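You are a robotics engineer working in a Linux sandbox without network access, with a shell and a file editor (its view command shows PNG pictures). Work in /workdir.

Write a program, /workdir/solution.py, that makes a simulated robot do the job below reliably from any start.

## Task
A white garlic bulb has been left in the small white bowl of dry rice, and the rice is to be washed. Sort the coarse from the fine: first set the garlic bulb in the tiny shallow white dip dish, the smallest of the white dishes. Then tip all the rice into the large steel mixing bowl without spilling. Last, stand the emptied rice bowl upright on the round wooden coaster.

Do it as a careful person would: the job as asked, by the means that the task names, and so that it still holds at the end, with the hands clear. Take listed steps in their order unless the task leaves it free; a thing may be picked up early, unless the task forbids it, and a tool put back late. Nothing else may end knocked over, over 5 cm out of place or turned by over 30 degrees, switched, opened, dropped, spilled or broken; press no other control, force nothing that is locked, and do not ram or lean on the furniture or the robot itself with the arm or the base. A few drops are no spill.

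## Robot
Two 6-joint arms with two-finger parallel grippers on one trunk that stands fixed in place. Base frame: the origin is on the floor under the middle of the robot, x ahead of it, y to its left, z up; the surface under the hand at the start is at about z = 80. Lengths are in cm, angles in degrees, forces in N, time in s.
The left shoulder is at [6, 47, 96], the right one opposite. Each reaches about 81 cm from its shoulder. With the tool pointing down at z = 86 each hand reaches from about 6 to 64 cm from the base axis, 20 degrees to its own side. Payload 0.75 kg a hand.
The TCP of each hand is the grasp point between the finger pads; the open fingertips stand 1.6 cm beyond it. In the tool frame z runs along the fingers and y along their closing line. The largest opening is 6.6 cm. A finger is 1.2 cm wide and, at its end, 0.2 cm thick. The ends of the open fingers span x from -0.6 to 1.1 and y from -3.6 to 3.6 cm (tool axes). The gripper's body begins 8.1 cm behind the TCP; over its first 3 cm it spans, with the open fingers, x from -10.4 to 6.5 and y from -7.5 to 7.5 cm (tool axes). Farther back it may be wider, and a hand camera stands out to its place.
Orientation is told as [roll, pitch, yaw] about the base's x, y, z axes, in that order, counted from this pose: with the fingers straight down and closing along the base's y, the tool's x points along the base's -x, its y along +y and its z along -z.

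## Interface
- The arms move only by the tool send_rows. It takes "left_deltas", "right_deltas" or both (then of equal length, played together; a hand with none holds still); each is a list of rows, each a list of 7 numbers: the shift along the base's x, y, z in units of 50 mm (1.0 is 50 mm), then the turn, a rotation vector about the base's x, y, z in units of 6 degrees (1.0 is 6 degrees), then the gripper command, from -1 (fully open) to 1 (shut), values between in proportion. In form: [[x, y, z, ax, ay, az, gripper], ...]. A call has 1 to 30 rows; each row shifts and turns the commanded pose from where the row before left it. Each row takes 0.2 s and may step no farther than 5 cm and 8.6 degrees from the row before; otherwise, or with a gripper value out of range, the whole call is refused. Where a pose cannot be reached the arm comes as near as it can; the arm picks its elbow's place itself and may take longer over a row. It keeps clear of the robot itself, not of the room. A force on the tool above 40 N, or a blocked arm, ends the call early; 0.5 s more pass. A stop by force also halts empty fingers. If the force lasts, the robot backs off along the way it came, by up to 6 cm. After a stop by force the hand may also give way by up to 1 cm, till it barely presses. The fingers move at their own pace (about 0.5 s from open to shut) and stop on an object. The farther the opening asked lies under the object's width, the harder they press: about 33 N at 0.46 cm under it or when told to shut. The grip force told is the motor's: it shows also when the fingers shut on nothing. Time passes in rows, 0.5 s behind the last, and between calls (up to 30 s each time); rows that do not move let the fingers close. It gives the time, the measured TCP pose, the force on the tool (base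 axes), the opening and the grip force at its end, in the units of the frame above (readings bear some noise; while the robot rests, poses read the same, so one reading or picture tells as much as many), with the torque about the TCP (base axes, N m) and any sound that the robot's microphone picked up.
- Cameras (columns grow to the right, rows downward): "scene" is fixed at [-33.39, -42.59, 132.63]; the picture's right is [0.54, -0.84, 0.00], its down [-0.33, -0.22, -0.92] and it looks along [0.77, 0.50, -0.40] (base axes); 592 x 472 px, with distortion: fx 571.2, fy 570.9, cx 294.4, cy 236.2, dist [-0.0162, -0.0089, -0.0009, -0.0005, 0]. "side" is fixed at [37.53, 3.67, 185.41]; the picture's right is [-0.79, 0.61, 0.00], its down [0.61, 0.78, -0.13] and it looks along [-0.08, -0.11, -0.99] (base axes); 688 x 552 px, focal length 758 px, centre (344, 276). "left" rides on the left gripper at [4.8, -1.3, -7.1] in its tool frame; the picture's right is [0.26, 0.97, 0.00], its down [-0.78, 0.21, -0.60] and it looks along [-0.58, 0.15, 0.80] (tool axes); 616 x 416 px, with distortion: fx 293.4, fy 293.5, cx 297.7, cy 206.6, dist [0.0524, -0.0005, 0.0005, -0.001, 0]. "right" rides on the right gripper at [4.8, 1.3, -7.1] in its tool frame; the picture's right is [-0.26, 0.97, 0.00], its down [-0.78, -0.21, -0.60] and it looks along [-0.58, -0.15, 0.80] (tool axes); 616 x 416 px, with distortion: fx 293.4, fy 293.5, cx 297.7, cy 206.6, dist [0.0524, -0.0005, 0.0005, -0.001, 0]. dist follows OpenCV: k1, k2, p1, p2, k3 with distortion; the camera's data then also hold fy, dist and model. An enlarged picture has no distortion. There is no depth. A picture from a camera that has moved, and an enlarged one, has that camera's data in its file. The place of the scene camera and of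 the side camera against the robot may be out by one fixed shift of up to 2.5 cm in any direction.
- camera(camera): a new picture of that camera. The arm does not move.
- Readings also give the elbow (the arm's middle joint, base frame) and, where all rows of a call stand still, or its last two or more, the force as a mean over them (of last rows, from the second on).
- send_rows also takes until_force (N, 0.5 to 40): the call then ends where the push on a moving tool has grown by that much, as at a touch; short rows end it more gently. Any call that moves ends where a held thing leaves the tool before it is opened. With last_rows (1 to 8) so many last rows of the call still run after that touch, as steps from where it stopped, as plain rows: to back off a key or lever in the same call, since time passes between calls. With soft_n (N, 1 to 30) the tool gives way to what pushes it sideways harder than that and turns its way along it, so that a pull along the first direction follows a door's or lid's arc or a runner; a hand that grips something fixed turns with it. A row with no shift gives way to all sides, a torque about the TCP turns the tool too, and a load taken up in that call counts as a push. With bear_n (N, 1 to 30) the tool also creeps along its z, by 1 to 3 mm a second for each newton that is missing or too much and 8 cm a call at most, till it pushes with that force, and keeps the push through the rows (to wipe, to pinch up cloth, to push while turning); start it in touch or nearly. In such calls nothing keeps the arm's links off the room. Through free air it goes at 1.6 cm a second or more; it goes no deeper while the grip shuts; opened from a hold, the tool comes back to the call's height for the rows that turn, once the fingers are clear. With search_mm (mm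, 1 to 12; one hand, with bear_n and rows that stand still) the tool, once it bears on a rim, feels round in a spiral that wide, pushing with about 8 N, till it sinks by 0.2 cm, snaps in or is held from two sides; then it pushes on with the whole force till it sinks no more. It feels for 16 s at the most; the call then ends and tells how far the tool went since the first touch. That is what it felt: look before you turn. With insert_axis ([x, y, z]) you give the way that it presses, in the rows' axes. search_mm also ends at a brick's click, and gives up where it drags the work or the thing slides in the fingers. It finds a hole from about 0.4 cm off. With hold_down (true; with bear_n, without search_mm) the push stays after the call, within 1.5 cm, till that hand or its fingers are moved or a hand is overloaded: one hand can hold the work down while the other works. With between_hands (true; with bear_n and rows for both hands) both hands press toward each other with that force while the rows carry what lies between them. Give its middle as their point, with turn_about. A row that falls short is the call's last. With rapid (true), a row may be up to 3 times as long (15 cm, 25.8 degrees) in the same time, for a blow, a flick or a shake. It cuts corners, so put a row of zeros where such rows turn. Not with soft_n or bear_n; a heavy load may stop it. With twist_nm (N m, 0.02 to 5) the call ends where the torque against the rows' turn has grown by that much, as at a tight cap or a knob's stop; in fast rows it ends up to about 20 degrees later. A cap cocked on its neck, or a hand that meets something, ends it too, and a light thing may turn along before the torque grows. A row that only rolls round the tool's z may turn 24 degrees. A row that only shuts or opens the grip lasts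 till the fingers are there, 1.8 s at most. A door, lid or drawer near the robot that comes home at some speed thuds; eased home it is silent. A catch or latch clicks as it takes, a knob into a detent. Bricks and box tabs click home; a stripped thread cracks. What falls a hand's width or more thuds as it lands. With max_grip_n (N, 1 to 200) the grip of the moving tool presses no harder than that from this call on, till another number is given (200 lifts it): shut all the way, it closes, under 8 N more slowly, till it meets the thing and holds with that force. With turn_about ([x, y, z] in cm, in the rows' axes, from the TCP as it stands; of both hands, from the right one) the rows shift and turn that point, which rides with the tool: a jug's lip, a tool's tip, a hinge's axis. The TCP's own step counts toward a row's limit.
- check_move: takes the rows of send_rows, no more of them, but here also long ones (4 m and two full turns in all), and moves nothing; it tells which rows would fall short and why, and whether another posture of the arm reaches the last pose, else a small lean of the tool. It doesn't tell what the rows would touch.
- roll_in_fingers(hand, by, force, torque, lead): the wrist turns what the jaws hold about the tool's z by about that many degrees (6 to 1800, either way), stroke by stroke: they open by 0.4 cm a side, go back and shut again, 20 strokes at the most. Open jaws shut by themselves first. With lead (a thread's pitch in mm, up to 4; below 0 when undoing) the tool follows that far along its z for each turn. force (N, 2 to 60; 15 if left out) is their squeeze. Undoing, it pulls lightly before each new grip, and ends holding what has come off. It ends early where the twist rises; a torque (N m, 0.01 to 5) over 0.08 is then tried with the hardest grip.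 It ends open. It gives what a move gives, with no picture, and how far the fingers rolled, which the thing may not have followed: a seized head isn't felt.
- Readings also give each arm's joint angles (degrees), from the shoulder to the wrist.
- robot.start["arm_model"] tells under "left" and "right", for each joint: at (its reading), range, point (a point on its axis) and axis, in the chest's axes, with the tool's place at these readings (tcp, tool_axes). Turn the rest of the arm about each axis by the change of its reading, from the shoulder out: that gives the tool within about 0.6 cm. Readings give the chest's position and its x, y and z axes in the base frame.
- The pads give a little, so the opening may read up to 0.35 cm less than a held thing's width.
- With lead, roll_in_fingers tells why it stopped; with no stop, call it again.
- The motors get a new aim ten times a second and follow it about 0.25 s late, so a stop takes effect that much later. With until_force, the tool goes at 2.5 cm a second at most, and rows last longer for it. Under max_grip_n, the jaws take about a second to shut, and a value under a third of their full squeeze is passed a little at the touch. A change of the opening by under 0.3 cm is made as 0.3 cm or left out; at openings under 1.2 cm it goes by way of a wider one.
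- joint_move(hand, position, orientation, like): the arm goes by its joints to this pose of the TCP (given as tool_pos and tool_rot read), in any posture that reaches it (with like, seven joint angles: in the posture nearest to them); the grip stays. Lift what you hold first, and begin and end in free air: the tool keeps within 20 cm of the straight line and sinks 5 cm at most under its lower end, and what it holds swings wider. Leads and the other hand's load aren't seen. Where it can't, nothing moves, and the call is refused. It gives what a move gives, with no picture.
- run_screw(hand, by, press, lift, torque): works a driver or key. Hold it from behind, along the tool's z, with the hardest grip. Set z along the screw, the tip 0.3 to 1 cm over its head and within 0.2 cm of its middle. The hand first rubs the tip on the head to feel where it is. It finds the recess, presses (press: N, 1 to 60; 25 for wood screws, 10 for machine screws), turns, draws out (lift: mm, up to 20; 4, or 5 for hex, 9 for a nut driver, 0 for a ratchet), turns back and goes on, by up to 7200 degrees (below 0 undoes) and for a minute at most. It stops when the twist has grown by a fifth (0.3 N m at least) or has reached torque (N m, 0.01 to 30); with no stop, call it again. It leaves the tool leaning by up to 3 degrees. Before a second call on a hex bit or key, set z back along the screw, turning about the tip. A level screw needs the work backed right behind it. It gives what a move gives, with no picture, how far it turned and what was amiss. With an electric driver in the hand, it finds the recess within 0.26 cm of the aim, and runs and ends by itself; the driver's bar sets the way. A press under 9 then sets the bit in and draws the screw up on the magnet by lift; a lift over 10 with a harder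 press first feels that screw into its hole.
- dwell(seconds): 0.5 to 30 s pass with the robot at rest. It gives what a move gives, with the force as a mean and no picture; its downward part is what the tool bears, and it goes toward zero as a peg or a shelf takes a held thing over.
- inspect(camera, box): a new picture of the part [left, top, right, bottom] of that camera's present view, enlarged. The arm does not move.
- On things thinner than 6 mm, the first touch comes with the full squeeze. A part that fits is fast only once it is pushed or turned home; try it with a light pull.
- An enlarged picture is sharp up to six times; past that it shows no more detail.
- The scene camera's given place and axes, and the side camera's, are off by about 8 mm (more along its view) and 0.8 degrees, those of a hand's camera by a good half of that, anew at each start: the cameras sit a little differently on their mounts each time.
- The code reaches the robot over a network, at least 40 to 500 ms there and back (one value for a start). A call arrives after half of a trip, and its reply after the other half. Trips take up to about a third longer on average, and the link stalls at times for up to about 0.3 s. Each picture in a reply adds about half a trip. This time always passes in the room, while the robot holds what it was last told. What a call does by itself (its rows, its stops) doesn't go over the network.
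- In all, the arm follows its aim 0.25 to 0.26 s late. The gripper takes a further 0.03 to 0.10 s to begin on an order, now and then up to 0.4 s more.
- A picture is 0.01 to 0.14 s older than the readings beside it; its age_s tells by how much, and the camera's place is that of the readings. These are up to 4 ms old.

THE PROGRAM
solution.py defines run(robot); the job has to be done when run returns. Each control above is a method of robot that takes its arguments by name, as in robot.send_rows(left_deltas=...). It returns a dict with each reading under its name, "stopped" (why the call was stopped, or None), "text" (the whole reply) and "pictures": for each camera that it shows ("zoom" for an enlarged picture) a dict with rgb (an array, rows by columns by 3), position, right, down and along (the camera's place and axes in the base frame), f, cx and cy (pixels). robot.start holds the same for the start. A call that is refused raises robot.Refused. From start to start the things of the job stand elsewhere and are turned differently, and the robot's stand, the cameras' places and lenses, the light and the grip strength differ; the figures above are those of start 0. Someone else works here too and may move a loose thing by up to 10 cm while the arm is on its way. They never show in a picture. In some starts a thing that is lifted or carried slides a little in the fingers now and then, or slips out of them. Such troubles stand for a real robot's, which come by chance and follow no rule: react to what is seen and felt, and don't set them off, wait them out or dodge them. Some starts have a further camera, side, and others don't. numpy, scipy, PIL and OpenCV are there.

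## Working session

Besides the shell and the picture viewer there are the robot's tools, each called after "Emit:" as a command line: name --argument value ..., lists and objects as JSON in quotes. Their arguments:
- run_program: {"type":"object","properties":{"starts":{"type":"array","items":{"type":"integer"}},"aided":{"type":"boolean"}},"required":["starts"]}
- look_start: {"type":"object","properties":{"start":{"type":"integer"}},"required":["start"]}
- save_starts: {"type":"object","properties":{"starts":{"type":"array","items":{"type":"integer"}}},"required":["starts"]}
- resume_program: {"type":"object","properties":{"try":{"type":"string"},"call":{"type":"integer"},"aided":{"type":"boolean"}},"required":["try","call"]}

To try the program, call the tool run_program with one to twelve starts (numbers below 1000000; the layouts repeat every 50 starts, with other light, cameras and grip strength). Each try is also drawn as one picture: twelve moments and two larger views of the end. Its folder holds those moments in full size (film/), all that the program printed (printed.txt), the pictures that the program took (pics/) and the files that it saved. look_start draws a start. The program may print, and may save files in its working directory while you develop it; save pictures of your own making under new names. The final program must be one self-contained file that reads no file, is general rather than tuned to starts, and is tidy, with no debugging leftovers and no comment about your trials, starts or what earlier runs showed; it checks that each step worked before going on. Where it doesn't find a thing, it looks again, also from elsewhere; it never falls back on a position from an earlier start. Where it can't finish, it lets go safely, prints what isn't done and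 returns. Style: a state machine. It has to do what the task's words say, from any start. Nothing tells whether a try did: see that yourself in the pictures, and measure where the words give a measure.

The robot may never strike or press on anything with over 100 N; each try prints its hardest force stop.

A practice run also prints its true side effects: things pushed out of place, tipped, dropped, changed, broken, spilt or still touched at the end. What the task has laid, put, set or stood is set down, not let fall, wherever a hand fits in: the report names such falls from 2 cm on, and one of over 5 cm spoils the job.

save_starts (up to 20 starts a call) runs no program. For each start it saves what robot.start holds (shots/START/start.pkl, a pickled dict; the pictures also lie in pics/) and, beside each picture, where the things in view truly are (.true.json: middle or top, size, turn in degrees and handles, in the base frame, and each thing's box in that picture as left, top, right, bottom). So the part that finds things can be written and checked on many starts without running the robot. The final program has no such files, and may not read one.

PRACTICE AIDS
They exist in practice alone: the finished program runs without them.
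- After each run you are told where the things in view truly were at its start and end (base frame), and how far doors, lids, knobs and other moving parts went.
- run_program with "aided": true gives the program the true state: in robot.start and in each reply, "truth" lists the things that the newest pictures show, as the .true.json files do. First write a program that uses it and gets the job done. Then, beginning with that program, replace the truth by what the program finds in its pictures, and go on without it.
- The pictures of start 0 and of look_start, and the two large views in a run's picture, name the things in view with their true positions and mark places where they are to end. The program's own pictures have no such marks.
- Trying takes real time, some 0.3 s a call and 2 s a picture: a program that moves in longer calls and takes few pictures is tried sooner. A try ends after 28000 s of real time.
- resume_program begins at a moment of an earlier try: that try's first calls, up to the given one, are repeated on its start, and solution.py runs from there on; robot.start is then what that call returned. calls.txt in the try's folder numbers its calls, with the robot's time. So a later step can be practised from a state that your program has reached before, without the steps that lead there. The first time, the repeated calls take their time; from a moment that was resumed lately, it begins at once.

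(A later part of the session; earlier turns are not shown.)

```bash
cd /workdir; wc -l src/*.py; cat dev/build.sh; cat dev/x8.py; cat src/p0_head.py src/p1_geom.py
```

```text
   35 src/p0_head.py
  160 src/p1_geom.py
  249 src/p2_view.py
  182 src/p3_find.py
  196 src/p4_hand.py
  149 src/p5_plan.py
  391 src/p6_job.py
 1362 total
#!/bin/bash
cd /workdir; cat src/p[0-6]_*.py "$@" dev/logwrap.py > solution.py; python3 -m py_compile solution.py

# ---- development: exercise recovery paths
import os as _os
def _scenario():
    L=open('/tmp/scn').read().split(); open('/tmp/scn','w').write(' '.join(L[1:])); print('scenario',L[0]); return L[0].split(':')
_init=Job.__init__
def _init2(self,robot): _init(self,robot); self.scn=_scenario()
Job.__init__=_init2
_K=dict(b=BOWL,d=DISH,s=STEEL,c=COASTER)
def _hook(name):
    f=getattr(Job,name)
    def g(self):
        s=self.scn
        if s and s[0]=='drop' and name=='put_garlic':
            self.scn=None; h=self.hand; a,b=self.where[BOWL],self.where[DISH]
            h.move(Pose(at_height(a+float(s[1])*(b-a),h.pose.p[2]),h.pose.R),pace=1.5); h.set_opening(6.6); h.set_opening(0,force=15); self.check_load()
        if s and s[0]=='move' and name==s[2]:
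            self.scn=None; self.where[_K[s[1]]]=self.where[_K[s[1]]]+float(s[4])*heading(float(s[3]))
        return f(self)
    g.__name__=name; setattr(Job,name,g)
for _n in ('review','seek_garlic','take_garlic','put_garlic','take_bowl','pour','stand_bowl'): _hook(_n)
"""Garlic into the dip dish, rice into the steel bowl, rice bowl onto the coaster.

The arms' readings are a few degrees off, so every picture of a hand camera is
located on the speckled counter top, and the camera's mount is measured on the
fingertips. All poses are in that counter frame: cm, degrees, the top at z = 80.
"""
from collections import namedtuple

import cv2
import numpy as np
from scipy.ndimage import gaussian_filter1d, map_coordinates
from scipy.optimize import least_squares
from scipy.spatial import KDTree
from scipy.spatial.transform import Rotation

TOP = 80.0
UP = np.array([0.0, 0.0, 1.0])
TOOL_DOWN = np.diag([-1.0, 1.0, -1.0])
PAD = np.array([0.43, 0.0, 1.0])    # the middle of the finger pads in the tool frame
FULL_OPENING = 6.6
HOVER = 97.0        # the TCP's height on the way from one thing to the next
CARRY = 95.5        # the least height of the rice bowl and of its hand over the steel bowl
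FEW_GRAINS = 2.0    # square cm of rice under which a bowl counts as empty
HEAP = 22.0         # square cm of rice from which it counts as poured
IMPOSSIBLE = 100.0  # the cost of a path that leaves the arm's range or hits a thing

# A round thing: its outer radius, its height, the width of the bright lip along its rim,
# and the least score with which it counts as seen.
Kind = namedtuple("Kind", "name radius height lip least_score")
BOWL = Kind("rice bowl", 5.8, 5.7, 0.65, 0.43)
DISH = Kind("dip dish", 4.25, 3.0, 0.55, 0.43)
STEEL = Kind("steel bowl", 13.1, 12.5, 1.2, 0.35)
COASTER = Kind("coaster", 5.3, 1.4, None, 0.65)
GARLIC = Kind("garlic bulb", 2.8, 5.8, None, 0.5)


# ------------------------------------------------------------------ geometry

def turn(rotvec):
    """Rotation matrix (or matrices) of a rotation vector in degrees."""
    matrices = Rotation.from_rotvec(np.reshape(rotvec, (-1, 3)), degrees=True).as_matrix()
    return matrices.reshape(np.shape(rotvec) + (3,))


def rotvec_of(matrix):
    rotvecs = Rotation.from_matrix(np.reshape(matrix, (-1, 3, 3))).as_rotvec(degrees=True)
    return rotvecs.reshape(np.shape(matrix)[:-1])


def about(axis, angle):
    return turn(np.multiply.outer(angle, np.eye(3)["xyz".index(axis)]))


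def heading(angle):
    """Level unit vector(s) at this angle from the x axis."""
    a = np.radians(angle)
    return np.stack([np.cos(a), np.sin(a), np.zeros_like(a)], -1)


def bearing(vector):
    return np.degrees(np.arctan2(vector[..., 1], vector[..., 0]))


def wrap(angle):
    return (angle + 180.0) % 360.0 - 180.0


def at_height(point, z):
    return np.array([point[0], point[1], z])


def apart(a, b):
    return float(np.hypot(a[0] - b[0], a[1] - b[1]))


def ring(radius, z, count=12):
    return radius * heading(np.arange(count) * 360.0 / count) + z * UP


def lattice(*axes):
    return np.stack(np.meshgrid(*axes), -1).reshape(-1, len(axes)).astype(float)


def nearest_rotation(matrix):
    u, _, vt = np.linalg.svd(matrix)
    return u @ vt


class Pose(namedtuple("Pose", "p R")):
    """A place and its axes (the columns of R), or a stack of such."""

    def __matmul__(self, other):
        return Pose(self.p + (self.R @ other.p[..., None])[..., 0], self.R @ other.R)

    def inverse(self):
        return Pose(-self.R.T @ self.p, self.R.T)

    def carry(self, points):
        return self.p[..., None, :] + np.asarray(points) @ np.swapaxes(self.R, -1, -2)

    def shifted(self, shift):
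        return Pose(self.p + shift, self.R)

    def toward(self, other, share):
        return Pose(self.p + share * (other.p - self.p),
                    turn(share * rotvec_of(other.R @ np.swapaxes(self.R, -1, -2))) @ self.R)

    def backed(self, z):
        """The pose drawn back along its own z axis to this height."""
        along = self.R[..., 2]
        return self.shifted(along * ((z - self.p[..., 2]) / along[..., 2])[..., None])

    def pick(self, index):
        return Pose(self.p[index], self.R[index])

    def distance(self, other):
        """How far away the other pose is, in cm and in degrees."""
        return np.linalg.norm(other.p - self.p), np.linalg.norm(rotvec_of(other.R @ self.R.T))


def path_through(*poses):
    """Poses on the straight ways between stacks of poses, along a new last axis."""
    ends = [Pose(pose.p[..., None, :], pose.R[..., None, :, :]) for pose in poses]
    legs = [a.toward(b, np.linspace(0, 1, 6)[:, None]) for a, b in zip(ends, ends[1:])]
    return Pose(np.concatenate([leg.p for leg in legs], -2), np.concatenate([leg.R for leg in legs], -3))


def leaning(yaw, lean):
    """The tool's axes when it points down and, by the lean, forward in the direction of the yaw."""
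    return about("z", yaw) @ about("y", -lean) @ TOOL_DOWN


# Corners of bodies round the hand (tool frame), the garlic (from the pads) and the rice bowl (from its foot).
HAND_BODY = np.array(
    [(x, side * y, z) for x, y in ((-10.4, 3), (-7, 3), (-3.5, 7.5), (3.5, 7.5), (6.5, 3))
     for side in (1, -1) for z in (-8.1, -11.5)]
    + [(x, y, -4.0) for x in (-2.0, 2.4) for y in (-4.5, 4.5)] + [(6.5, 0, -6.0)]
    + [*ring(4.5, -16.0, 6), *ring(4.5, -21.0, 6)])
GARLIC_BODY = np.concatenate([ring(1.2, -3.4), ring(2.4, -1.5), ring(2.9, 0.0), ring(1.9, 1.6)])
BOWL_BODY = np.concatenate([ring(6.0, 5.8), ring(5.5, 3.3), ring(4.5, 1.5), ring(2.8, 0.0)])


class Arm:
    """Waist, shoulder, elbow and a three-joint wrist; all angles are 0 with the arm straight up."""

    def __init__(self, model, chest):
        shoulder, elbow, wrist = (np.array(model["point"][i]) for i in (1, 3, 5))
        tcp = np.array(model["tcp"])
        self.shoulder = shoulder + chest
        self.upper = np.linalg.norm(elbow - shoulder)
        self.fore = np.linalg.norm(wrist - elbow)
        self.hand = np.linalg.norm(tcp - wrist)
        self.start = Pose(tcp + chest, nearest_rotation(np.array(model["tool_axes"]).T))
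        used = [0, 1, 3, 4, 5, 6]
        self.limits = np.array(model["range"])[used]
        zero = self.angles(self.start) - np.array(model["at"])[used]
        self.limits[[1, 2, 4]] += zero[[1, 2, 4], None]

    def wrist(self, pose):
        return pose.p - self.hand * pose.R[..., 2]

    def angles(self, pose):
        """Joint angles of one pose, or of a stack of poses."""
        reach = self.wrist(pose) - self.shoulder
        out, up = np.hypot(reach[..., 0], reach[..., 1]), reach[..., 2]
        cosine = (out ** 2 + up ** 2 - self.upper ** 2 - self.fore ** 2) / (2 * self.upper * self.fore)
        bend = np.arccos(np.clip(cosine, -1, 1))
        lean = np.arctan2(out, up) - np.arctan2(self.fore * np.sin(bend), self.upper + self.fore * np.cos(bend))
        waist, lean, bend = bearing(reach), np.degrees(lean), np.degrees(bend)
        w = np.swapaxes(about("z", waist) @ about("y", lean + bend), -1, -2) @ pose.R
        wrist = np.degrees([np.arctan2(w[..., 1, 2], w[..., 0, 2]),
                            np.arccos(np.clip(w[..., 2, 2], -1, 1)),
                            np.arctan2(w[..., 2, 1], -w[..., 2, 0])])
        return np.stack([waist, lean, bend, *wrist], -1)

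    def pose(self, q):
        upper = about("z", q[0]) @ about("y", q[1])
        fore = upper @ about("y", q[2])
        tool = fore @ about("z", q[3]) @ about("y", q[4]) @ about("z", q[5])
        return Pose(self.shoulder + self.upper * upper[:, 2] + self.fore * fore[:, 2] + self.hand * tool[:, 2], tool)

    def skeleton(self, pose):
        """Points along the upper arm and the forearm at one pose, or at a stack of poses."""
        q = self.angles(pose)
        elbow = self.shoulder + self.upper * (about("z", q[..., 0]) @ about("y", q[..., 1]))[..., None, :, 2]
        share = np.linspace(0, 1, 7)[:, None]
        return np.concatenate([elbow + share * (end - elbow)
                               for end in (self.shoulder, self.wrist(pose)[..., None, :])], -2)

    def slack(self, pose):
        """What is left of the joints' ranges and of the elbow's bend at a pose, roughly in cm."""
        q = self.angles(pose)
        joints = np.minimum(q - self.limits[:, 0], self.limits[:, 1] - q).min(-1) / 5
        return np.minimum(joints, (q[..., 2] - 25) / 12)
```

```bash
cd /workdir; cat src/p2_view.py src/p3_find.py
```

```text
# ------------------------------------------------------------------ pictures

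def sample(image, uv):
    return map_coordinates(image, [uv[..., 1], uv[..., 0]], order=1, mode="nearest")


def blur(image, sigma):
    return cv2.GaussianBlur(image, (0, 0), sigma)


def told_pose(picture):
    axes = np.array([picture["right"], picture["down"], picture["along"]]).T
    return Pose(np.array(picture["position"], float), nearest_rotation(axes))


class Lens:
    def __init__(self, picture):
        f = picture["f"]
        self.matrix = np.array([[f, 0, picture["cx"]], [0, picture.get("fy", f), picture["cy"]], [0, 0, 1.0]])
        self.dist = np.array(picture.get("dist", np.zeros(5)), float)

    def pixels(self, points):
        """Pixels of points that are given in the camera's axes."""
        depth = np.maximum(points[..., 2], 1e-3)
        x, y = np.clip(points[..., 0] / depth, -3, 3), np.clip(points[..., 1] / depth, -3, 3)
        k1, k2, p1, p2, _ = self.dist
        r2 = x * x + y * y
        radial = 1 + k1 * r2 + k2 * np.minimum(r2, 2) ** 2
        x, y = (x * radial + 2 * p1 * x * y + p2 * (r2 + 2 * x * x),
                y * radial + 2 * p2 * x * y + p1 * (r2 + 2 * y * y))
        return np.stack([x, y], -1) * np.diag(self.matrix)[:2] + self.matrix[:2, 2]


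class Grid:
    """A level raster over a part of the counter."""

    def __init__(self, low, high, step):
        self.low, self.step = np.floor(np.array(low[:2]) / step) * step, step
        columns, rows = np.ceil((np.array(high[:2]) - self.low) / step).astype(int)
        self.shape = (rows, columns)

    @classmethod
    def around(cls, centre, half, step):
        return cls(np.array(centre[:2]) - half, np.array(centre[:2]) + half, step)

    def points(self, z):
        rows, columns = np.indices(self.shape)
        return np.stack([self.low[0] + columns * self.step, self.low[1] + rows * self.step,
                         np.full(self.shape, z)], -1)

    def distances(self, centre):
        return np.linalg.norm(self.points(0.0)[..., :2] - centre[:2], axis=-1)

    def place(self, cell):
        return self.low + np.asarray(cell, float) * self.step

    def best(self, score):
        row, column = np.unravel_index(np.argmax(score), self.shape)
        return self.place((column, row)), float(score[row, column])


class View:
    """A hand camera's picture, with the camera's pose and the pixels that nothing on the hand hides."""

    def __init__(self, picture, pose):
        self.rgb = picture["rgb"].astype(np.float32)
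        self.grey = cv2.cvtColor(self.rgb, cv2.COLOR_RGB2GRAY)
        self.light = np.log(self.grey + 10)
        self.lens = Lens(picture)
        self.pose = pose
        self.clear = np.ones(self.grey.shape, np.uint8)

    def pixels(self, points):
        return self.lens.pixels((np.asarray(points) - self.pose.p) @ self.pose.R)

    def hide(self, points):
        """Leave out the convex body with these corners."""
        ahead = (points - self.pose.p) @ self.pose.R[:, 2] > 0.5
        if ahead.sum() >= 3:
            cv2.fillConvexPoly(self.clear, cv2.convexHull(self.pixels(points[ahead]).astype(np.int32)), 0)

    def shows(self, points):
        uv = self.pixels(points)
        return map_coordinates(self.clear, [uv[..., 1], uv[..., 0]], order=0) > 0

    def plan(self, image, grid, z):
        """The image as seen straight down onto the level z, and where it is valid."""
        points = grid.points(z)
        uv = self.pixels(points).astype(np.float32)
        ray = points - self.pose.p
        steep = -ray[..., 2] > 0.3 * np.linalg.norm(ray, axis=-1)
        valid = cv2.remap(self.clear, uv, None, cv2.INTER_NEAREST) & steep
        return cv2.remap(image, uv, None, cv2.INTER_LINEAR, borderMode=cv2.BORDER_REPLICATE), valid


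def finger_outline():
    """Points on the three edges that outline each open finger, the edges' directions, and the finger's side."""
    near, far = np.array([0.93, 3.29, 1.6]), np.array([-0.07, 3.27, 1.6])
    edges = [(near + 2.5 * np.array([0.21, 0.40, -1]), near, 32), (near, far, 8),
             (far, far + 3 * np.array([-0.326, 0.079, -1]), 32)]
    rows = [(np.array([1, side, 1]) * (a + t * (b - a)), np.array([1, side, 1]) * (b - a), side)
            for side in (1, -1) for a, b, count in edges for t in np.linspace(0.11, 0.89, count)]
    return [np.array(column) for column in zip(*rows)]


def finger_corners(opening, side):
    """Corners of a convex body round one finger, in the tool frame."""
    sections = [(1.8, -0.3, 1.15, 0.4), (-1.5, -1.3, 1.85, 1.6), (-3.5, -2.0, 2.4, 3.6), (-6.3, -2.0, 2.0, 3.6)]
    return np.array([(x, side * (opening / 2 + y), z) for z, x0, x1, thick in sections
                     for x in (x0, x1) for y in (-0.2, thick)])


def measure_mount(views, nominal):
    """The camera's pose in the tool frame, from the outline of the dark, open fingers; None if it isn't seen."""
    lens = views[0].lens
    image = np.max([view.grey for view in views], axis=0)
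    points, along, side = finger_outline()

    def mount(x):
        return Pose(nominal.p + x[:3], turn(x[3:]) @ nominal.R)

    def outline(x):
        camera = mount(x)
        uv = lens.pixels((points - camera.p) @ camera.R)
        tangent = lens.pixels((points + 0.02 * along - camera.p) @ camera.R) - uv
        tangent /= np.linalg.norm(tangent, axis=1, keepdims=True)
        return uv, np.stack([-tangent[:, 1], tangent[:, 0]], 1) * side[:, None]

    across = np.arange(-1.3, 1.31, 0.08)
    shifts = np.stack(np.meshgrid(across, across, np.arange(-1.5, 1.51, 0.15)), -1).reshape(-1, 3) @ nominal.R.T
    uv = lens.pixels((points - nominal.p - shifts[:, None]) @ nominal.R)
    outward = outline(np.zeros(6))[1]
    light = np.log(blur(image, 1.0) + 10)
    contrast = np.clip(sample(light, uv + 2.5 * outward) - sample(light, uv - 2.5 * outward), -0.5, 0.7).mean(1)
    if contrast.max() < 0.35:
        return None
    x = np.r_[shifts[contrast.argmax()], 0, 0, 0]
    for span in (5, 3, 2):
        uv, outward = outline(x)
        offsets = np.arange(-span - 2, span + 2.01, 0.25)
        profile = sample(image, uv[:, None] + outward[:, None] * offsets[:, None])
        profile = profile.reshape(-1, 4, len(offsets)).mean(1)
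        slope = gaussian_filter1d(profile, 3, axis=1, order=1) / np.sqrt(profile + 10)
        edge = uv + outward * np.repeat(offsets[slope[:, 8:-8].argmax(1) + 8], 4)[:, None]

        def misfit(x):
            off = ((outline(x)[0] - edge) * outward).sum(1).reshape(-1, 4).mean(1)
            return np.r_[off / 0.4, x[:3] / 2, x[3:] / 0.8]

        x = least_squares(misfit, x, loss="cauchy").x
    return mount(x)


class Counter:
    """A map of the counter top's speckles, on which pictures are located."""

    Spots = namedtuple("Spots", "places rays looks")
    MIN_MATCHES = 15

    def __init__(self):
        self.sift = cv2.SIFT_create(1500, contrastThreshold=0.02)
        self.sheets = []

    @staticmethod
    def onto_top(pose, rays):
        way = rays @ pose.R.T
        return pose.p[:2] + way[:, :2] * ((TOP - pose.p[2]) / way[:, 2:])

    def spots(self, view):
        grid = Grid.around(view.pose.p + 12 * view.pose.R[:, 2], 30, 0.1)
        plan, valid = view.plan(view.grey, grid, TOP)
        keys, looks = self.sift.detectAndCompute(plan.astype(np.uint8), cv2.erode(valid, np.ones((9, 9))))
        places = grid.place(np.array([key.pt for key in keys]).reshape(-1, 2))
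        rays = (np.c_[places, np.full(len(places), TOP)] - view.pose.p) @ view.pose.R
        return self.Spots(places, rays, looks)

    def match(self, a, b, within):
        """Indices of the spots that two sheets share and that lie in one plane."""
        if min(len(a.places), len(b.places)) < self.MIN_MATCHES:
            return None
        pairs = np.array([(m.queryIdx, m.trainIdx) for m, second in cv2.BFMatcher().knnMatch(a.looks, b.looks, k=2)
                          if m.distance < 0.78 * second.distance], int).reshape(-1, 2)
        pairs = pairs[np.linalg.norm(a.places[pairs[:, 0]] - b.places[pairs[:, 1]], axis=1) < within]
        if len(pairs) < self.MIN_MATCHES:
            return None
        _, flat = cv2.findHomography(a.places[pairs[:, 0]], b.places[pairs[:, 1]], cv2.RANSAC, 0.12)
        if flat is None or flat.sum() < self.MIN_MATCHES:
            return None
        pairs = pairs[flat.ravel() > 0]
        return pairs[:: 1 + len(pairs) // 80].T

    def build(self, groups):
        """Locate the first views on each other; each group is of one hand and has much the same error."""
        views = [view for group in groups for view in group]
        owner = [i for i, group in enumerate(groups) for _ in group]
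        sheets = [self.spots(view) for view in views]
        links = [(i, j, sheets[i].rays[pairs[0]], sheets[j].rays[pairs[1]])
                 for i in range(len(views)) for j in range(i)
                 if (pairs := self.match(sheets[i], sheets[j], 9.0)) is not None]

        def poses(x):
            own = x.reshape(-1, 6)[:len(views)]
            return [Pose(view.pose.p + d, R @ view.pose.R) for view, d, R in zip(views, own[:, :3], turn(own[:, 3:]))]

        def misfit(x, spread):
            now = poses(x)
            own, common = np.split(x.reshape(-1, 6), [len(views)])
            gaps = [(self.onto_top(now[i], a) - self.onto_top(now[j], b)) * 30 / (now[i].p[2] - TOP)
                    for i, j, a, b in links]
            gaps = np.concatenate(gaps + [np.zeros((0, 2))]).ravel() / spread
            return np.r_[gaps / (1 + gaps ** 2) ** 0.25, ((own - common[owner]) / np.repeat([0.15, 0.6], 3)).ravel(),
                         (common / np.repeat([0.8, 4.0], 3)).ravel()]

        x = np.zeros(6 * (len(views) + len(groups)))
        for spread in (0.4, 0.06):
            x = least_squares(misfit, x, args=(spread,), max_nfev=15).x
        for view, pose, sheet in zip(views, poses(x), sheets):
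            view.pose = pose
            self.sheets.append(sheet._replace(places=self.onto_top(pose, sheet.rays)))
        return len(links)

    def locate(self, view, remember):
        """Put the view's pose right; False if too little of the known counter shows."""
        sheet = self.spots(view)
        found = [(sheet.rays[pairs[0]], known.places[pairs[1]]) for known in self.sheets
                 if (pairs := self.match(sheet, known, 5.0)) is not None]
        if not found:
            return False
        rays, places = (np.concatenate(column) for column in zip(*found))

        def pose(x):
            return Pose(view.pose.p + x[:3], turn(x[3:]) @ view.pose.R)

        def misfit(x, spread):
            gaps = (self.onto_top(pose(x), rays) - places).ravel() / spread
            return np.r_[gaps, x[:3] / 0.7, x[3:] / 1.5]

        x = np.zeros(6)
        for spread in (0.5, 0.08):
            x = least_squares(misfit, x, args=(spread,), loss="soft_l1").x
        agreeing = np.linalg.norm(self.onto_top(pose(x), rays) - places, axis=1) < 0.15
        if agreeing.sum() < max(25, 0.5 * len(rays)) or np.linalg.norm(x[:3]) > 3 or np.linalg.norm(x[3:]) > 8:
            return False
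        view.pose = pose(x)
        if remember and len(self.sheets) < 16:
            self.sheets.append(sheet._replace(places=self.onto_top(view.pose, sheet.rays)))
        return True


# ------------------------------------------------------------------ finding things

def ramp(value, low, high):
    return np.clip((value - low) / (high - low), 0, 1)


def warmth(view):
    red, _, blue = cv2.split(blur(view.rgb, 1.0) + 4)
    return (red - blue) / (red + blue)


def speckle(light, size):
    return blur(np.abs(light - blur(light, size)), size)


def wood(view):
    """For each pixel, how much it has the colour of wood (0 to 1)."""
    red, green, _ = cv2.split(blur(view.rgb, 1.0) + 4)
    return ramp(warmth(view), 0.15, 0.3) * ramp(green / red, 0.4, 0.5) * ramp(green / red, 0.95, 0.85)


def ring_mean(image, radius, order=0):
    """For each cell, the image's mean on the ring round it, turned back by so many times the outward direction."""
    size = int(radius) + 2
    y, x = np.mgrid[-size:size + 1, -size:size + 1]
    ring = np.clip(1.5 - np.abs(np.hypot(x, y) - radius), 0, 1)
    kernel = ring / ring.sum() * np.exp(1j * order * np.arctan2(y, x))
    return sum(cv2.filter2D(part(image).astype(np.float32), -1, part(kernel), borderType=cv2.BORDER_CONSTANT)
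               for part in ((np.real, np.imag) if order else (np.real,)))


def rim_scores(views, kind, grid, base=TOP):
    """For each cell, how well the views show the thing's outline round it (about 0.7 at best)."""
    total, seen = np.zeros(grid.shape), np.zeros(grid.shape)
    radius = kind.radius / grid.step
    for view in views:
        if kind is COASTER:
            shade, valid = view.plan(wood(view), grid, base + 0.8 * kind.height)
        else:
            shade, valid = view.plan(view.light, grid, base + kind.height)
        dy, dx = np.gradient(blur(shade, 0.8))
        slope = valid * (dx + 1j * dy) / np.sqrt(dx * dx + dy * dy + 0.02 ** 2)
        outline = 0.25 * ring_mean(slope ** 2, radius - 0.5, 2) - 0.4 * ring_mean(slope, radius, 1)
        if kind is COASTER:
            inside = ring_mean(shade * valid, 0.85 * radius) - ring_mean(shade * valid, 1.25 * radius)
        else:
            inside = ring_mean(slope, radius - kind.lip / grid.step, 1)
        share = ring_mean(valid, radius)
        total += share * (outline + 0.35 * inside)
        seen += share * share
    return total / (seen + 0.08)


def garlic_scores(view, grid):
    """For each cell, how well the view shows a smooth, cream ball there that stands out all round (0 to 1)."""
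    z = TOP + 3.0
    light, valid = view.plan(view.light, grid, z)
    warm = warmth(view)
    warm = view.plan(warm - np.median(warm[view.clear > 0]), grid, z)[0]
    rough = ramp(speckle(blur(light, 0.07 / grid.step), 0.2 / grid.step), 0.022, 0.05)
    glare = ramp(light, np.log(245), np.log(258))
    skin = valid * (1 - rough) * np.maximum(ramp(warm, 0.015, 0.04) * ramp(warm, 0.2, 0.13), glare)

    def mean(image, *radii):
        return np.mean([ring_mean(image, radius / grid.step) for radius in radii], axis=0)

    seen = np.maximum(mean(valid, 2.7, 3.0), 0.7)
    brighter = mean(light, 1.0, 1.8) - mean(light * valid, 2.7, 3.0) / seen
    return mean(skin, 1.0, 1.5, 2.0) * mean(rough * valid, 2.7, 3.0) / seen * ramp(brighter, -0.1, 0.1)


def garlic_in(view, kind, foot):
    """The garlic's place if the view shows it in this white vessel, else None."""
    grid = Grid.around(foot, kind.radius + 3, 0.1)
    place, score = grid.best(garlic_scores(view, grid) * (grid.distances(foot) < kind.radius - 1.5))
    return at_height(place, TOP) if score > GARLIC.least_score else None


def rice_area(view, kind, foot, before=None):
    """Square cm of the vessel's floor that are grainy, or changed since the view before; None if too little shows."""
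    grid, floor_z, eye = Grid.around(foot, 0.6 * kind.radius + 1, 0.05), foot[2] + 1.0, view.pose.p
    light, valid = view.plan(view.light, grid, floor_z)
    at_rim = eye + (grid.points(floor_z) - eye) * (eye[2] - foot[2] - kind.height) / (eye[2] - floor_z)
    open_to_view = (valid > 0) & (np.linalg.norm((at_rim - foot)[..., :2], axis=-1) < kind.radius - kind.lip - 0.5)
    floor = grid.distances(foot) < 0.55 * kind.radius
    if open_to_view[floor].mean() < 0.4:
        return None
    grains = speckle(blur(light, 1.0), 3.0) > 0.035
    if before is not None:
        grains |= blur(np.abs(blur(light - before.plan(before.light, grid, floor_z)[0], 3.0)), 6.0) > 0.1
    return float((grains & floor & open_to_view).sum() * grid.step ** 2)


def fit_rim(view, kind, guess):
    """The middle of a white vessel's foot, from its rim near the guess; None if there is no such rim."""
    outward, eye = heading(np.arange(0.0, 360.0, 3.0)), view.pose.p
    centre = guess + UP * (kind.height - 0.05)
    for span in (0.7, 0.3):
        offsets = np.arange(-span - 0.1, span + 0.101, 0.02)
        rim = centre + outward * kind.radius
        wall_shows = ((eye - rim) * outward).sum(1) > 0.15 * (eye[2] - centre[2])
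        lines = rim[:, None] + outward[:, None] * offsets[:, None]
        visible = view.shows(lines).all(1) & ~wall_shows
        drop = -gaussian_filter1d(sample(view.light, view.pixels(lines)), 2.5, axis=1, order=1)[:, 5:-5]
        edge = (rim + outward * offsets[5:-5][drop.argmax(1), None])[visible & (drop.max(1) > 0.012), :2]
        if len(edge) < 20:
            return None
        fit = least_squares(lambda x: np.r_[np.linalg.norm(edge - x[:2], axis=1) - kind.radius - x[2], 3 * x[2]] / 0.04,
                            [*centre[:2], 0.0], loss="soft_l1")
        centre = at_height(fit.x, centre[2])
    round_edge = (np.abs(fit.fun[:-1]) < 3).sum() >= max(20, 0.6 * visible.sum())
    right_size = abs(fit.x[2]) < 0.1 + 0.25 * kind.radius / (eye[2] - centre[2])
    return at_height(centre, guess[2]) if round_edge and right_size else None


def ball_outlines(middles, radius, eye):
    """Points on the outlines of balls as they are seen from the eye."""
    way, far = eye - middles, np.linalg.norm(eye - middles, axis=-1, keepdims=True)
    axes = about("z", bearing(way)) @ about("y", np.degrees(np.arccos((way / far)[..., 2])))
    sizes = radius * np.where(UP > 0, radius / far, np.sqrt(1 - (radius / far) ** 2))
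    return Pose(middles, axes * sizes[..., None, :]).carry(ring(1.0, 1.0, 72))


def measure_grip(view, mount, planned):
    """The tool's pose in the held rice bowl's frame and how far the bowl has slid; None if its rim isn't seen."""
    camera, pad = planned @ mount, planned.carry([PAD])[0]
    rim = ring(BOWL.radius - 0.05, BOWL.height - 0.15, 144)
    near = np.abs(wrap(bearing(rim) - bearing(camera.p))) < 70
    dy, dx = np.gradient(blur(view.light, 1.5) - blur(view.light, 5.0))
    slopes = np.pad(blur(np.dstack([dx, dy]) / np.sqrt(dx * dx + dy * dy + 0.006 ** 2)[..., None], 1.0),
                    [(1, 1), (1, 1), (0, 0)])
    inside, clear = np.pad(np.ones_like(view.clear), 1), np.pad(view.clear, 1)

    def on_edge(curves, weights, never_hidden):
        """How well each closed curve follows an edge in the picture, of either sign in each of its 24 arcs."""
        uv = view.lens.pixels((curves - camera.p) @ camera.R)
        across = (np.roll(uv, -1, 1) - np.roll(uv, 1, 1))[..., ::-1] * [1, -1]
        across /= np.linalg.norm(across, axis=-1, keepdims=True) + 1e-9
        row, column = np.clip(np.rint(uv[..., ::-1]) + 1, 0, np.array(clear.shape) - 1).astype(int).transpose(2, 0, 1)
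        weights = np.where(never_hidden, inside[row, column], weights * clear[row, column])
        arcs = (weights * (slopes[row, column] * across).sum(-1)).reshape(len(curves), 24, -1).sum(-1)
        return np.abs(arcs).sum(-1) / (weights.sum(-1) + 0.03 * weights.shape[1])

    best, steps = np.array([0.8, 0.0, 0.0]), np.array([0.07, 1.5, 1.5])
    for counts in ((17, 4, 13), (4, 4, 4)):
        trials = best + steps * lattice(*(np.arange(-n, n + 1) for n in counts))
        slide, droop, pivot = trials.T
        # The wall is steeper toward the rim, so a bowl that slides also droops.
        axes = turn(np.outer(-droop - 4 * slide, [0, 1, 0]) + np.outer(pivot, planned.R[:, 1]))
        bowls = Pose(pad, axes) @ Pose(-pad - np.outer(slide, UP), np.eye(3))
        middles, ups = bowls.carry([rim.mean(0)]), axes[:, None, :, 2]
        flanks = ball_outlines(middles[:, 0], BOWL.radius + 0.15, camera.p)
        on_rim = on_edge(bowls.carry(rim), 0.7 * ramp(((camera.p - middles) * ups).sum(-1), 0.35, 0.95), near)
        on_flank = on_edge(flanks, ((flanks - middles) * ups).sum(-1) < -0.15, False)
        unlikely = 0.03 * np.abs(slide) + 0.3 * np.minimum(slide, 0) ** 2 + 0.002 * droop ** 2 + 0.0005 * pivot ** 2
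        winner = (on_rim + 0.35 * on_flank - unlikely).argmax()
        best, steps = trials[winner], steps / 3
    return (bowls.pick(winner).inverse() @ planned, best[0]) if on_rim[winner] > 0.35 else None


def sight(views, kind, grid, others, expected=None):
    """The foot of the thing where the views show it on the grid, away from the other things; None if nowhere.

    Less evidence is asked for where the best match is at the expected place.
    """
    free = np.ones(grid.shape, bool)
    for other, place in others.items():
        free &= grid.distances(place) > other.radius
    guesses = []
    for base in (TOP, TOP + COASTER.height) if kind is BOWL else (TOP,):
        scores = garlic_scores(views[-1], grid) if kind is GARLIC else rim_scores(views, kind, grid, base)
        place, score = grid.best(scores * free)
        guesses.append((score, at_height(place, base)))
    score, guess = max(guesses, key=lambda scored: scored[0])
    as_expected = expected is not None and apart(guess, expected) < 1.5
    if score < kind.least_score * (0.65 if as_expected else 1):
        return None
    feet = [foot for view in views if kind in (BOWL, DISH) and (foot := fit_rim(view, kind, guess)) is not None]
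    if feet:
        return np.median(feet, axis=0)
    return None if kind is BOWL else guess
```

```bash
cd /workdir; cat src/p4_hand.py src/p5_plan.py
```

```text
# ------------------------------------------------------------------ a hand

class Trouble(Exception):
    """A step could not be done as planned."""


class Hopeless(Exception):
    """The job cannot be finished."""


class Load:
    """What a hand holds. The grip is the tool's pose in the thing's own frame, the height the TCP's on the way."""

    def __init__(self, kind, grip, taken_at, height):
        self.kind, self.height = kind, height
        self.planned = self.grip = grip
        self.origin = taken_at @ grip.inverse()
        self.slide = 0.0

    @property
    def body(self):
        return self.grip.inverse().carry(BOWL_BODY if self.kind is BOWL else GARLIC_BODY)

    def fits(self, opening):
        return 0.08 < opening < 1.2 if self.kind is BOWL else 4.0 < opening < 6.3

    def follow(self, view, mount):
        if self.kind is BOWL:
            self.grip, self.slide = measure_grip(view, mount, self.planned) or (self.grip, self.slide)


class Hand:
    """Moves one arm in the counter frame, making up for the error of its readings and for its joints' friction."""

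    FRICTION = np.array([0.13, 1.1, 0.4, 0.05, 0.18, 0.05])
    MOST_SAG = np.array([0.9, 1.5, 4.0, 4.0, 4.0, 4.0])     # along, across and up the arm's plane, and about these
    SETTLING_ROWS = 4

    def __init__(self, robot, side, counter):
        self.robot, self.side, self.counter = robot, side, counter
        self.sign = 1 if side == "left" else -1
        self.reply = robot.start
        self.arm = Arm(robot.start["arm_model"][side], np.array(robot.start["chest position"]))
        self.told_mount = self.mount = self.arm.start.inverse() @ told_pose(robot.start["pictures"][side])
        self.shift, self.tilt = np.zeros(3), np.eye(3)
        self.command = self.reading
        self.sag, self.sense = np.zeros(6), np.zeros(6)
        self.grip = -1.0
        self.load = None
        self.home = Pose(np.array([30.0, 50.0 * self.sign, 116.0]), TOOL_DOWN)

    @property
    def reading(self):
        rotation = Rotation.from_euler("xyz", self.reply[self.side + "_tool_rot"], degrees=True)
        return Pose(np.array(self.reply[self.side + "_tool_pos"], float), rotation.as_matrix() @ TOOL_DOWN)

    @property
    def pose(self):
        reading = self.reading
        return Pose(reading.p + self.shift, self.tilt @ reading.R)

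    @property
    def opening(self):
        return self.reply[self.side + "_width"]

    def as_read(self, pose):
        return Pose(pose.p - self.shift, self.tilt.T @ pose.R)

    def slack(self, pose):
        return self.arm.slack(self.as_read(pose))

    def view_of(self, picture):
        """The picture with the camera's presumed pose, and what the tool read when it was taken."""
        reading = told_pose(picture) @ self.told_mount.inverse()
        tool = Pose(reading.p + self.shift, self.tilt @ reading.R)
        view = View(picture, tool @ self.mount)
        for side in (1, -1):
            view.hide(tool.carry(finger_corners(self.opening, side)))
        return view, reading

    def adopt(self, view, reading):
        tool = view.pose @ self.mount.inverse()
        self.shift, self.tilt = tool.p - reading.p, tool.R @ reading.R.T

    def picture(self):
        return self.robot.camera(camera=self.side)["pictures"][self.side]

    def look(self, remember=False, hidden=()):
        """Take a picture, less the hidden bodies, and learn from it where the hand and its load truly are."""
        view, reading = self.view_of(self.picture())
        if self.load is not None:
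            self.load.follow(view, self.mount)
            view.hide(self.pose.carry(self.load.body))
        for body in hidden:
            view.hide(body)
        view.located = self.counter.locate(view, remember)
        if view.located:
            self.adopt(view, reading)
        return view

    def send(self, commands, **options):
        """Play commanded poses, one a row; more slowly where the arm is stretched, as friction then reads high."""
        rows = []
        for command in commands:
            shift, spin = command.p - self.command.p, rotvec_of(command.R @ self.command.R.T)
            bends = [self.arm.angles(pose)[2] for pose in (self.command, command)]
            elbow = abs(bends[1] - bends[0]) / max(min(bends), 25)
            parts = int(max(np.linalg.norm(shift) / 4.8, np.linalg.norm(spin) / 8.4, 14 * elbow)) + 1
            rows += [[float(v) for v in (*shift / parts / 5, *spin / parts / 6, self.grip)]] * parts
            self.command = command
        for first in range(0, len(rows), 30):
            self.reply = self.robot.send_rows(**{self.side + "_deltas": rows[first:first + 30]}, **options)
            if self.reply["stopped"] or "out of reach" in self.reply["text"]:
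                self.command, self.sag, self.sense = self.reading, np.zeros(6), np.zeros(6)
                raise Trouble(f"the {self.side} arm fell short: {self.reply['stopped'] or 'out of reach'}")

    def move(self, *goals, pace=3.0, spin=6.0, free=True):
        """Go through the goals at so many cm and degrees a row. In free air, learn from what is left over."""
        steps, last = [], self.pose
        for goal in goals:
            far, turned = last.distance(goal)
            count = max(1, int(np.ceil(max(far / pace, turned / spin))))
            steps += [last.toward(goal, (i + 1) / count) for i in range(count)]
            last = goal
        before, commands = self.arm.angles(self.reading), []
        for step in steps:
            q = self.arm.angles(self.as_read(step))
            change = wrap(q - before)
            moving = np.abs(change) > 0.08
            self.sense = np.where(moving, np.sign(change), self.sense)
            before = np.where(moving, q, before)
            aim, plane = self.arm.pose(q + self.FRICTION * self.sense), about("z", q[0])
            commands.append(Pose(aim.p + plane @ self.sag[:3], turn(plane @ self.sag[3:]) @ aim.R))
        self.send(commands + commands[-1:] * self.SETTLING_ROWS)
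        if free:
            wanted, reached = self.arm.pose(q), self.reading
            left_over = np.ravel([wanted.p - reached.p, rotvec_of(wanted.R @ reached.R.T)] @ plane)
            self.sag = np.clip(self.sag + np.clip(left_over, -2, 2), -self.MOST_SAG, self.MOST_SAG)

    def arc_to(self, goal):
        """Poses on the way to the goal by the joints, which keeps them in range."""
        low, high = self.arm.limits.T + [[3], [-3]]
        start, end = self.arm.angles(self.reading), np.clip(self.arm.angles(self.as_read(goal)), low, high)
        count = int(np.abs(end - start).max() / 5) + 1
        steps = [self.arm.pose(q) for q in np.linspace(start, end, count + 1)[1:]]
        return [Pose(step.p + self.shift, self.tilt @ step.R) for step in steps]

    def swing(self, goal):
        """Go from one pose high above the things to another."""
        self.move(*self.arc_to(goal), pace=4.0, spin=7.5)

    def withdraw(self):
        """Draw back along the fingers to the height at which the hand travels."""
        pose = self.pose
        if pose.p[2] < HOVER - 1 and pose.R[2, 2] < -0.5:
            self.move(pose.backed(min(pose.p[2] + 3, HOVER)), pace=0.8)
            self.move(pose.backed(HOVER), pace=2.0)

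    def park(self):
        if self.pose.distance(self.home)[0] > 4:
            self.withdraw()
            self.swing(self.home)

    def rise(self):
        """Lift the load straight up to the height for carrying it."""
        pose = self.pose
        if pose.p[2] < self.load.height - 0.5:
            self.move(pose.shifted(UP * (self.load.height - pose.p[2])), pace=0.8)

    def lower(self, goal):
        """Come down to the goal in two steps; the first takes up the play in the joints."""
        self.move(goal.shifted(UP * 1.0), pace=0.8)
        self.move(goal, pace=0.4)

    def set_down(self, stand):
        """Lower the load onto this pose of its own, and a little past it, until the hand feels it bear."""
        self.move((stand @ self.load.grip).shifted(UP * 3.5), pace=1.0)
        self.look()
        goal = stand @ self.load.grip
        self.move(goal.shifted(UP * 2.0), pace=0.7)
        self.move(goal.shifted(UP * 1.1), pace=0.5)
        for height in (0.7, 0.3, -0.1, -0.5, -0.8):
            aim = goal.shifted(UP * height)
            self.move(aim, pace=0.4, free=False)
            if self.pose.p[2] - aim.p[2] > 0.55:
                break
        self.move(self.pose, free=False)

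    def set_opening(self, opening, force=200):
        self.grip = 1 - 2 * min(opening, FULL_OPENING) / FULL_OPENING
        self.send([self.command] * (5 if force < 200 else 3), max_grip_n=force)

    def holds(self):
        """Whether the fingers stand as they do with the load between them."""
        return self.load is not None and self.load.fits(self.opening)

# ------------------------------------------------------------------ choosing poses

YAWS = np.arange(-180.0, 180.0, 10.0)
TILTS = np.arange(55.0, 126.0, 10.0)
# Leans of the grip on the rice bowl, and their costs. A steep grip has little of the fingers on the wall;
# in a flat one the bowl can turn between the pads.
RIM_LEANS = {-45: 4.5, -35: 0.0, -25: 1.5, 25: 1.5, 35: 0.0, 45: 4.5}


def strain(hand, path, body, things):
    """The cost of how near paths of the tool come to the arm's limits, a straight wrist and the things."""
    q = hand.arm.angles(hand.as_read(path))
    spares = [hand.slack(path), (q[..., 4] - 8) / 5, (60 - np.abs(np.diff(q, axis=-2)).max(-1)) / 5]
    points = path.carry(body) if things else None
    for kind, place in things.items():
        beside = np.linalg.norm(points[..., :2] - place[:2], axis=-1) - kind.radius
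        spares.append(np.maximum(beside, points[..., 2] - place[2] - kind.height).min(-1))
    least = np.array([spare.min(-1) for spare in spares])
    return (np.maximum(2.5 - least, 0) ** 2 + IMPOSSIBLE * (least < 0)).sum(0)


def hull_points(hand, poses):
    """Points on the arm, the hand and its load at each of these poses."""
    body = [*HAND_BODY, PAD, *(hand.load.body if hand.load else ())]
    return np.concatenate([part for pose in poses
                           for part in (hand.arm.skeleton(hand.as_read(pose)), pose.carry(body))])


def views_from_above(hand, target):
    """Poses from which the hand's camera looks down on the target, the best first."""
    shoulder = hand.arm.shoulder
    way, far = bearing(target - shoulder), apart(target, shoulder)
    for short, reach, across, z in ((2.5, 53, 0, 101), (6, 47, 0, 110), (10, 46, 8, 108), (10, 46, -8, 108)):
        place = at_height(shoulder + heading(way) * min(far - short, reach) + heading(way + 90) * across, z)
        slant = np.degrees(np.arctan2(apart(place, target), place[2] - target[2]))
        yield Pose(place, leaning(bearing(target - place), max(slant - 8, 0)))


def views_from_aside(hand, steel, busy):
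    """Poses, clear of the other arm's busy points, from which the hand's camera sees the steel bowl, the best first."""
    places = lattice([24, 32, 40], hand.sign * np.arange(-12, 56, 6), [112, 118, 124, 130])
    way = steel + UP * STEEL.height - places
    level = np.hypot(way[:, 0], way[:, 1])
    slant = np.degrees(np.arctan2(level, -way[:, 2]))
    lean = np.maximum(slant - 25, 0)
    poses = Pose(places, leaning(bearing(way) - bearing(TOOL_DOWN @ hand.mount.R[:, 2]), lean))
    eyes, arm = (poses @ hand.mount).p[:, None, None], KDTree(busy)
    sight_lines = eyes + (steel + ring(STEEL.radius, STEEL.height)[:, None] - eyes) * np.linspace(0.2, 1, 20)[:, None]
    hidden = (arm.query(sight_lines)[0].min(-1) < 3.5).mean(-1)
    cost = 8 * hidden + 0.04 * np.linalg.norm(way, axis=1)
    cost += 0.1 * np.maximum(slant, 35) + 0.15 * np.maximum(20 - level, 0)
    tried = []
    for i in np.argsort(cost):
        pose = poses.pick(i)
        fresh = len(tried) < 4 and all(np.linalg.norm(pose.p - place) > 10 for place in tried)
        if fresh and hand.slack(pose) > 1 and arm.query(hull_points(hand, hand.arc_to(pose)))[0].min() > 13:
            tried.append(pose.p)
            yield pose


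def plan_peek(hand, view, kind, foot, above, things):
    """A pose near the given one at which the camera of this view sees the thing past the fingers and the load."""
    x, y, yaw, lean = lattice(np.arange(-10, 3, 2), np.arange(-10, 11, 2), [-30, 0, 30], [0, 15, 30]).T
    upright = np.cross(above.R[:, 2], -UP)
    axes = about("z", yaw) @ turn(np.outer(lean, upright / max(np.linalg.norm(upright), 0.5))) @ above.R
    poses = Pose(above.p + np.c_[x, y, 0.05 * lean], axes)
    cameras = poses @ hand.mount
    outline = (foot + ring(kind.radius + 1, kind.height, 24) - cameras.p[:, None]) @ cameras.R
    shown = view.shows(view.pose.carry(outline)).mean(-1)
    cost = strain(hand, path_through(above, poses), np.concatenate([HAND_BODY, hand.load.body]), things)
    cost += 0.3 * np.hypot(x, y) + 0.03 * (np.abs(yaw) + lean) - 12 * np.minimum(shown, 0.8)
    return poses.pick(cost.argmin())


def plan_pinch(hand, point, things, yaw_wish=None):
    """The cheapest pose with the pads round the point and a level closing line, and its cost."""
    yaw, lean = (grid.ravel() for grid in np.meshgrid(YAWS, np.arange(0.0, 51.0, 5.0)))
    axes = leaning(yaw, lean)
    poses = Pose(point - axes @ PAD, axes)
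    cost = strain(hand, path_through(poses, poses.backed(HOVER)), HAND_BODY, things)
    cost += 0.08 * lean + 0.01 * np.abs(wrap(yaw - bearing(point - hand.arm.shoulder)))
    if yaw_wish is not None:
        cost += 4 * np.sin(np.radians(yaw - yaw_wish)) ** 2
    return cost.min(), poses.pick(cost.argmin())


def rim_grip(lean):
    """The tool's pose in the rice bowl's frame: one finger inside the wall, one outside, leaning along the rim."""
    axes = about("y", 12.0) @ about("x", lean) @ about("z", 90 * np.sign(lean)) @ TOOL_DOWN
    middle = np.array([5.5, -0.005 * lean, BOWL.height - 1.05])
    return Pose(middle - axes @ [PAD[0], 0, 1.6 - 1.05 / np.cos(np.radians(lean))], axes)


def laden_body(grip):
    return np.concatenate([HAND_BODY, grip.inverse().carry(BOWL_BODY)])


def raised(hand, stand, foot):
    """The tool's pose when the bowl is lifted from this foot to its carrying height, a little toward the shoulder."""
    return stand.shifted(UP * (CARRY - foot[2]) + 4 * heading(bearing(hand.arm.shoulder - foot)))


def plan_stand(hand, grip, foot, link, things):
    """The cheapest tool pose with the bowl standing at the foot, on a way to or from the link pose, and its cost."""
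    poses = Pose(foot, about("z", YAWS)) @ grip
    cost = strain(hand, path_through(poses, raised(hand, poses, foot), link), laden_body(grip), things)
    cost += strain(hand, path_through(poses, poses.backed(HOVER)), HAND_BODY, things)
    away_from_robot = np.maximum(hand.arm.wrist(poses)[:, 0] - foot[0] + 4, 0)
    cost += 0.5 * away_from_robot + 0.002 * np.linalg.norm(rotvec_of(poses.R @ link.R.T), axis=-1)
    return cost.min(), poses.pick(cost.argmin())


def plan_pours(hand, grip, steel):
    """The cheapest ways to tip the bowl over the steel bowl, each as its cost and a tool pose for every tilt."""
    lip, way, short = (grid.reshape(-1, 1) for grid in np.meshgrid(np.arange(120.0, 241.0, 10.0), YAWS, [0, 2, 4, 6]))
    axes = about("z", way) @ about("y", TILTS) @ about("z", -lip)
    spot = steel - 1.5 * heading(way) + short[..., None] * heading(bearing(hand.arm.shoulder - steel))
    bowls = Pose(spot, axes) @ Pose(-BOWL.radius * heading(lip) - BOWL.height * UP, np.eye(3))
    tools = bowls @ grip
    lift = CARRY - tools.p[..., 2] - (tools.R[..., 2, :] @ laden_body(grip).T).min(-1)
    tools = tools.shifted(UP * lift[..., None])
    fall = steel[2] + lift[:, -2] - CARRY
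    cost = strain(hand, tools, None, {}) + 0.15 * (np.linalg.norm(spot - steel, axis=-1)[:, 0] - 1.5) ** 2
    cost += 0.04 * fall ** 2 + 0.01 * np.abs(lip[:, 0] - 180)
    return [(cost[i], tools.pick(i)) for i in np.argsort(cost)[:8]]


def plan_level(hand, grip, start, tipped):
    """The cheapest tool pose on the way to the tipped one up to which the bowl can be kept level, and its cost."""
    first, last = (at_height((pose @ grip.inverse()).carry([UP * 3])[0], CARRY) for pose in (start, tipped))
    yaw, short = lattice(YAWS, [0, 0.1, 0.2, 0.3, 0.5, 1]).T
    poses = Pose(last + np.outer(short, first - last), about("z", yaw)) @ grip
    cost = strain(hand, path_through(start, poses, tipped), None, {}) + 0.4 * short * apart(first, last)
    cost += 0.02 * sum(np.linalg.norm(rotvec_of(poses.R @ end.R.T), axis=-1) for end in (start, tipped))
    return cost.min(), poses.pick(cost.argmin())


def plan_grip(hands, bowl, steel, coaster, things):
    """The hand, the grip and the tool's pose on the bowl with which the rest of the job is easiest, and its cost."""
    plans = []
    for hand in hands:
        for lean, dislike in RIM_LEANS.items():
            grip = rim_grip(lean)
            for cost, pour in plan_pours(hand, grip, steel)[:3]:
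                taking, pose = plan_stand(hand, grip, bowl, pour.pick(0), things)
                leaving, _ = plan_stand(hand, grip, coaster, pour.pick(0), things)
                plans.append((cost + taking + leaving + dislike, hand, grip, pose))
    return min(plans, key=lambda plan: plan[0])
```

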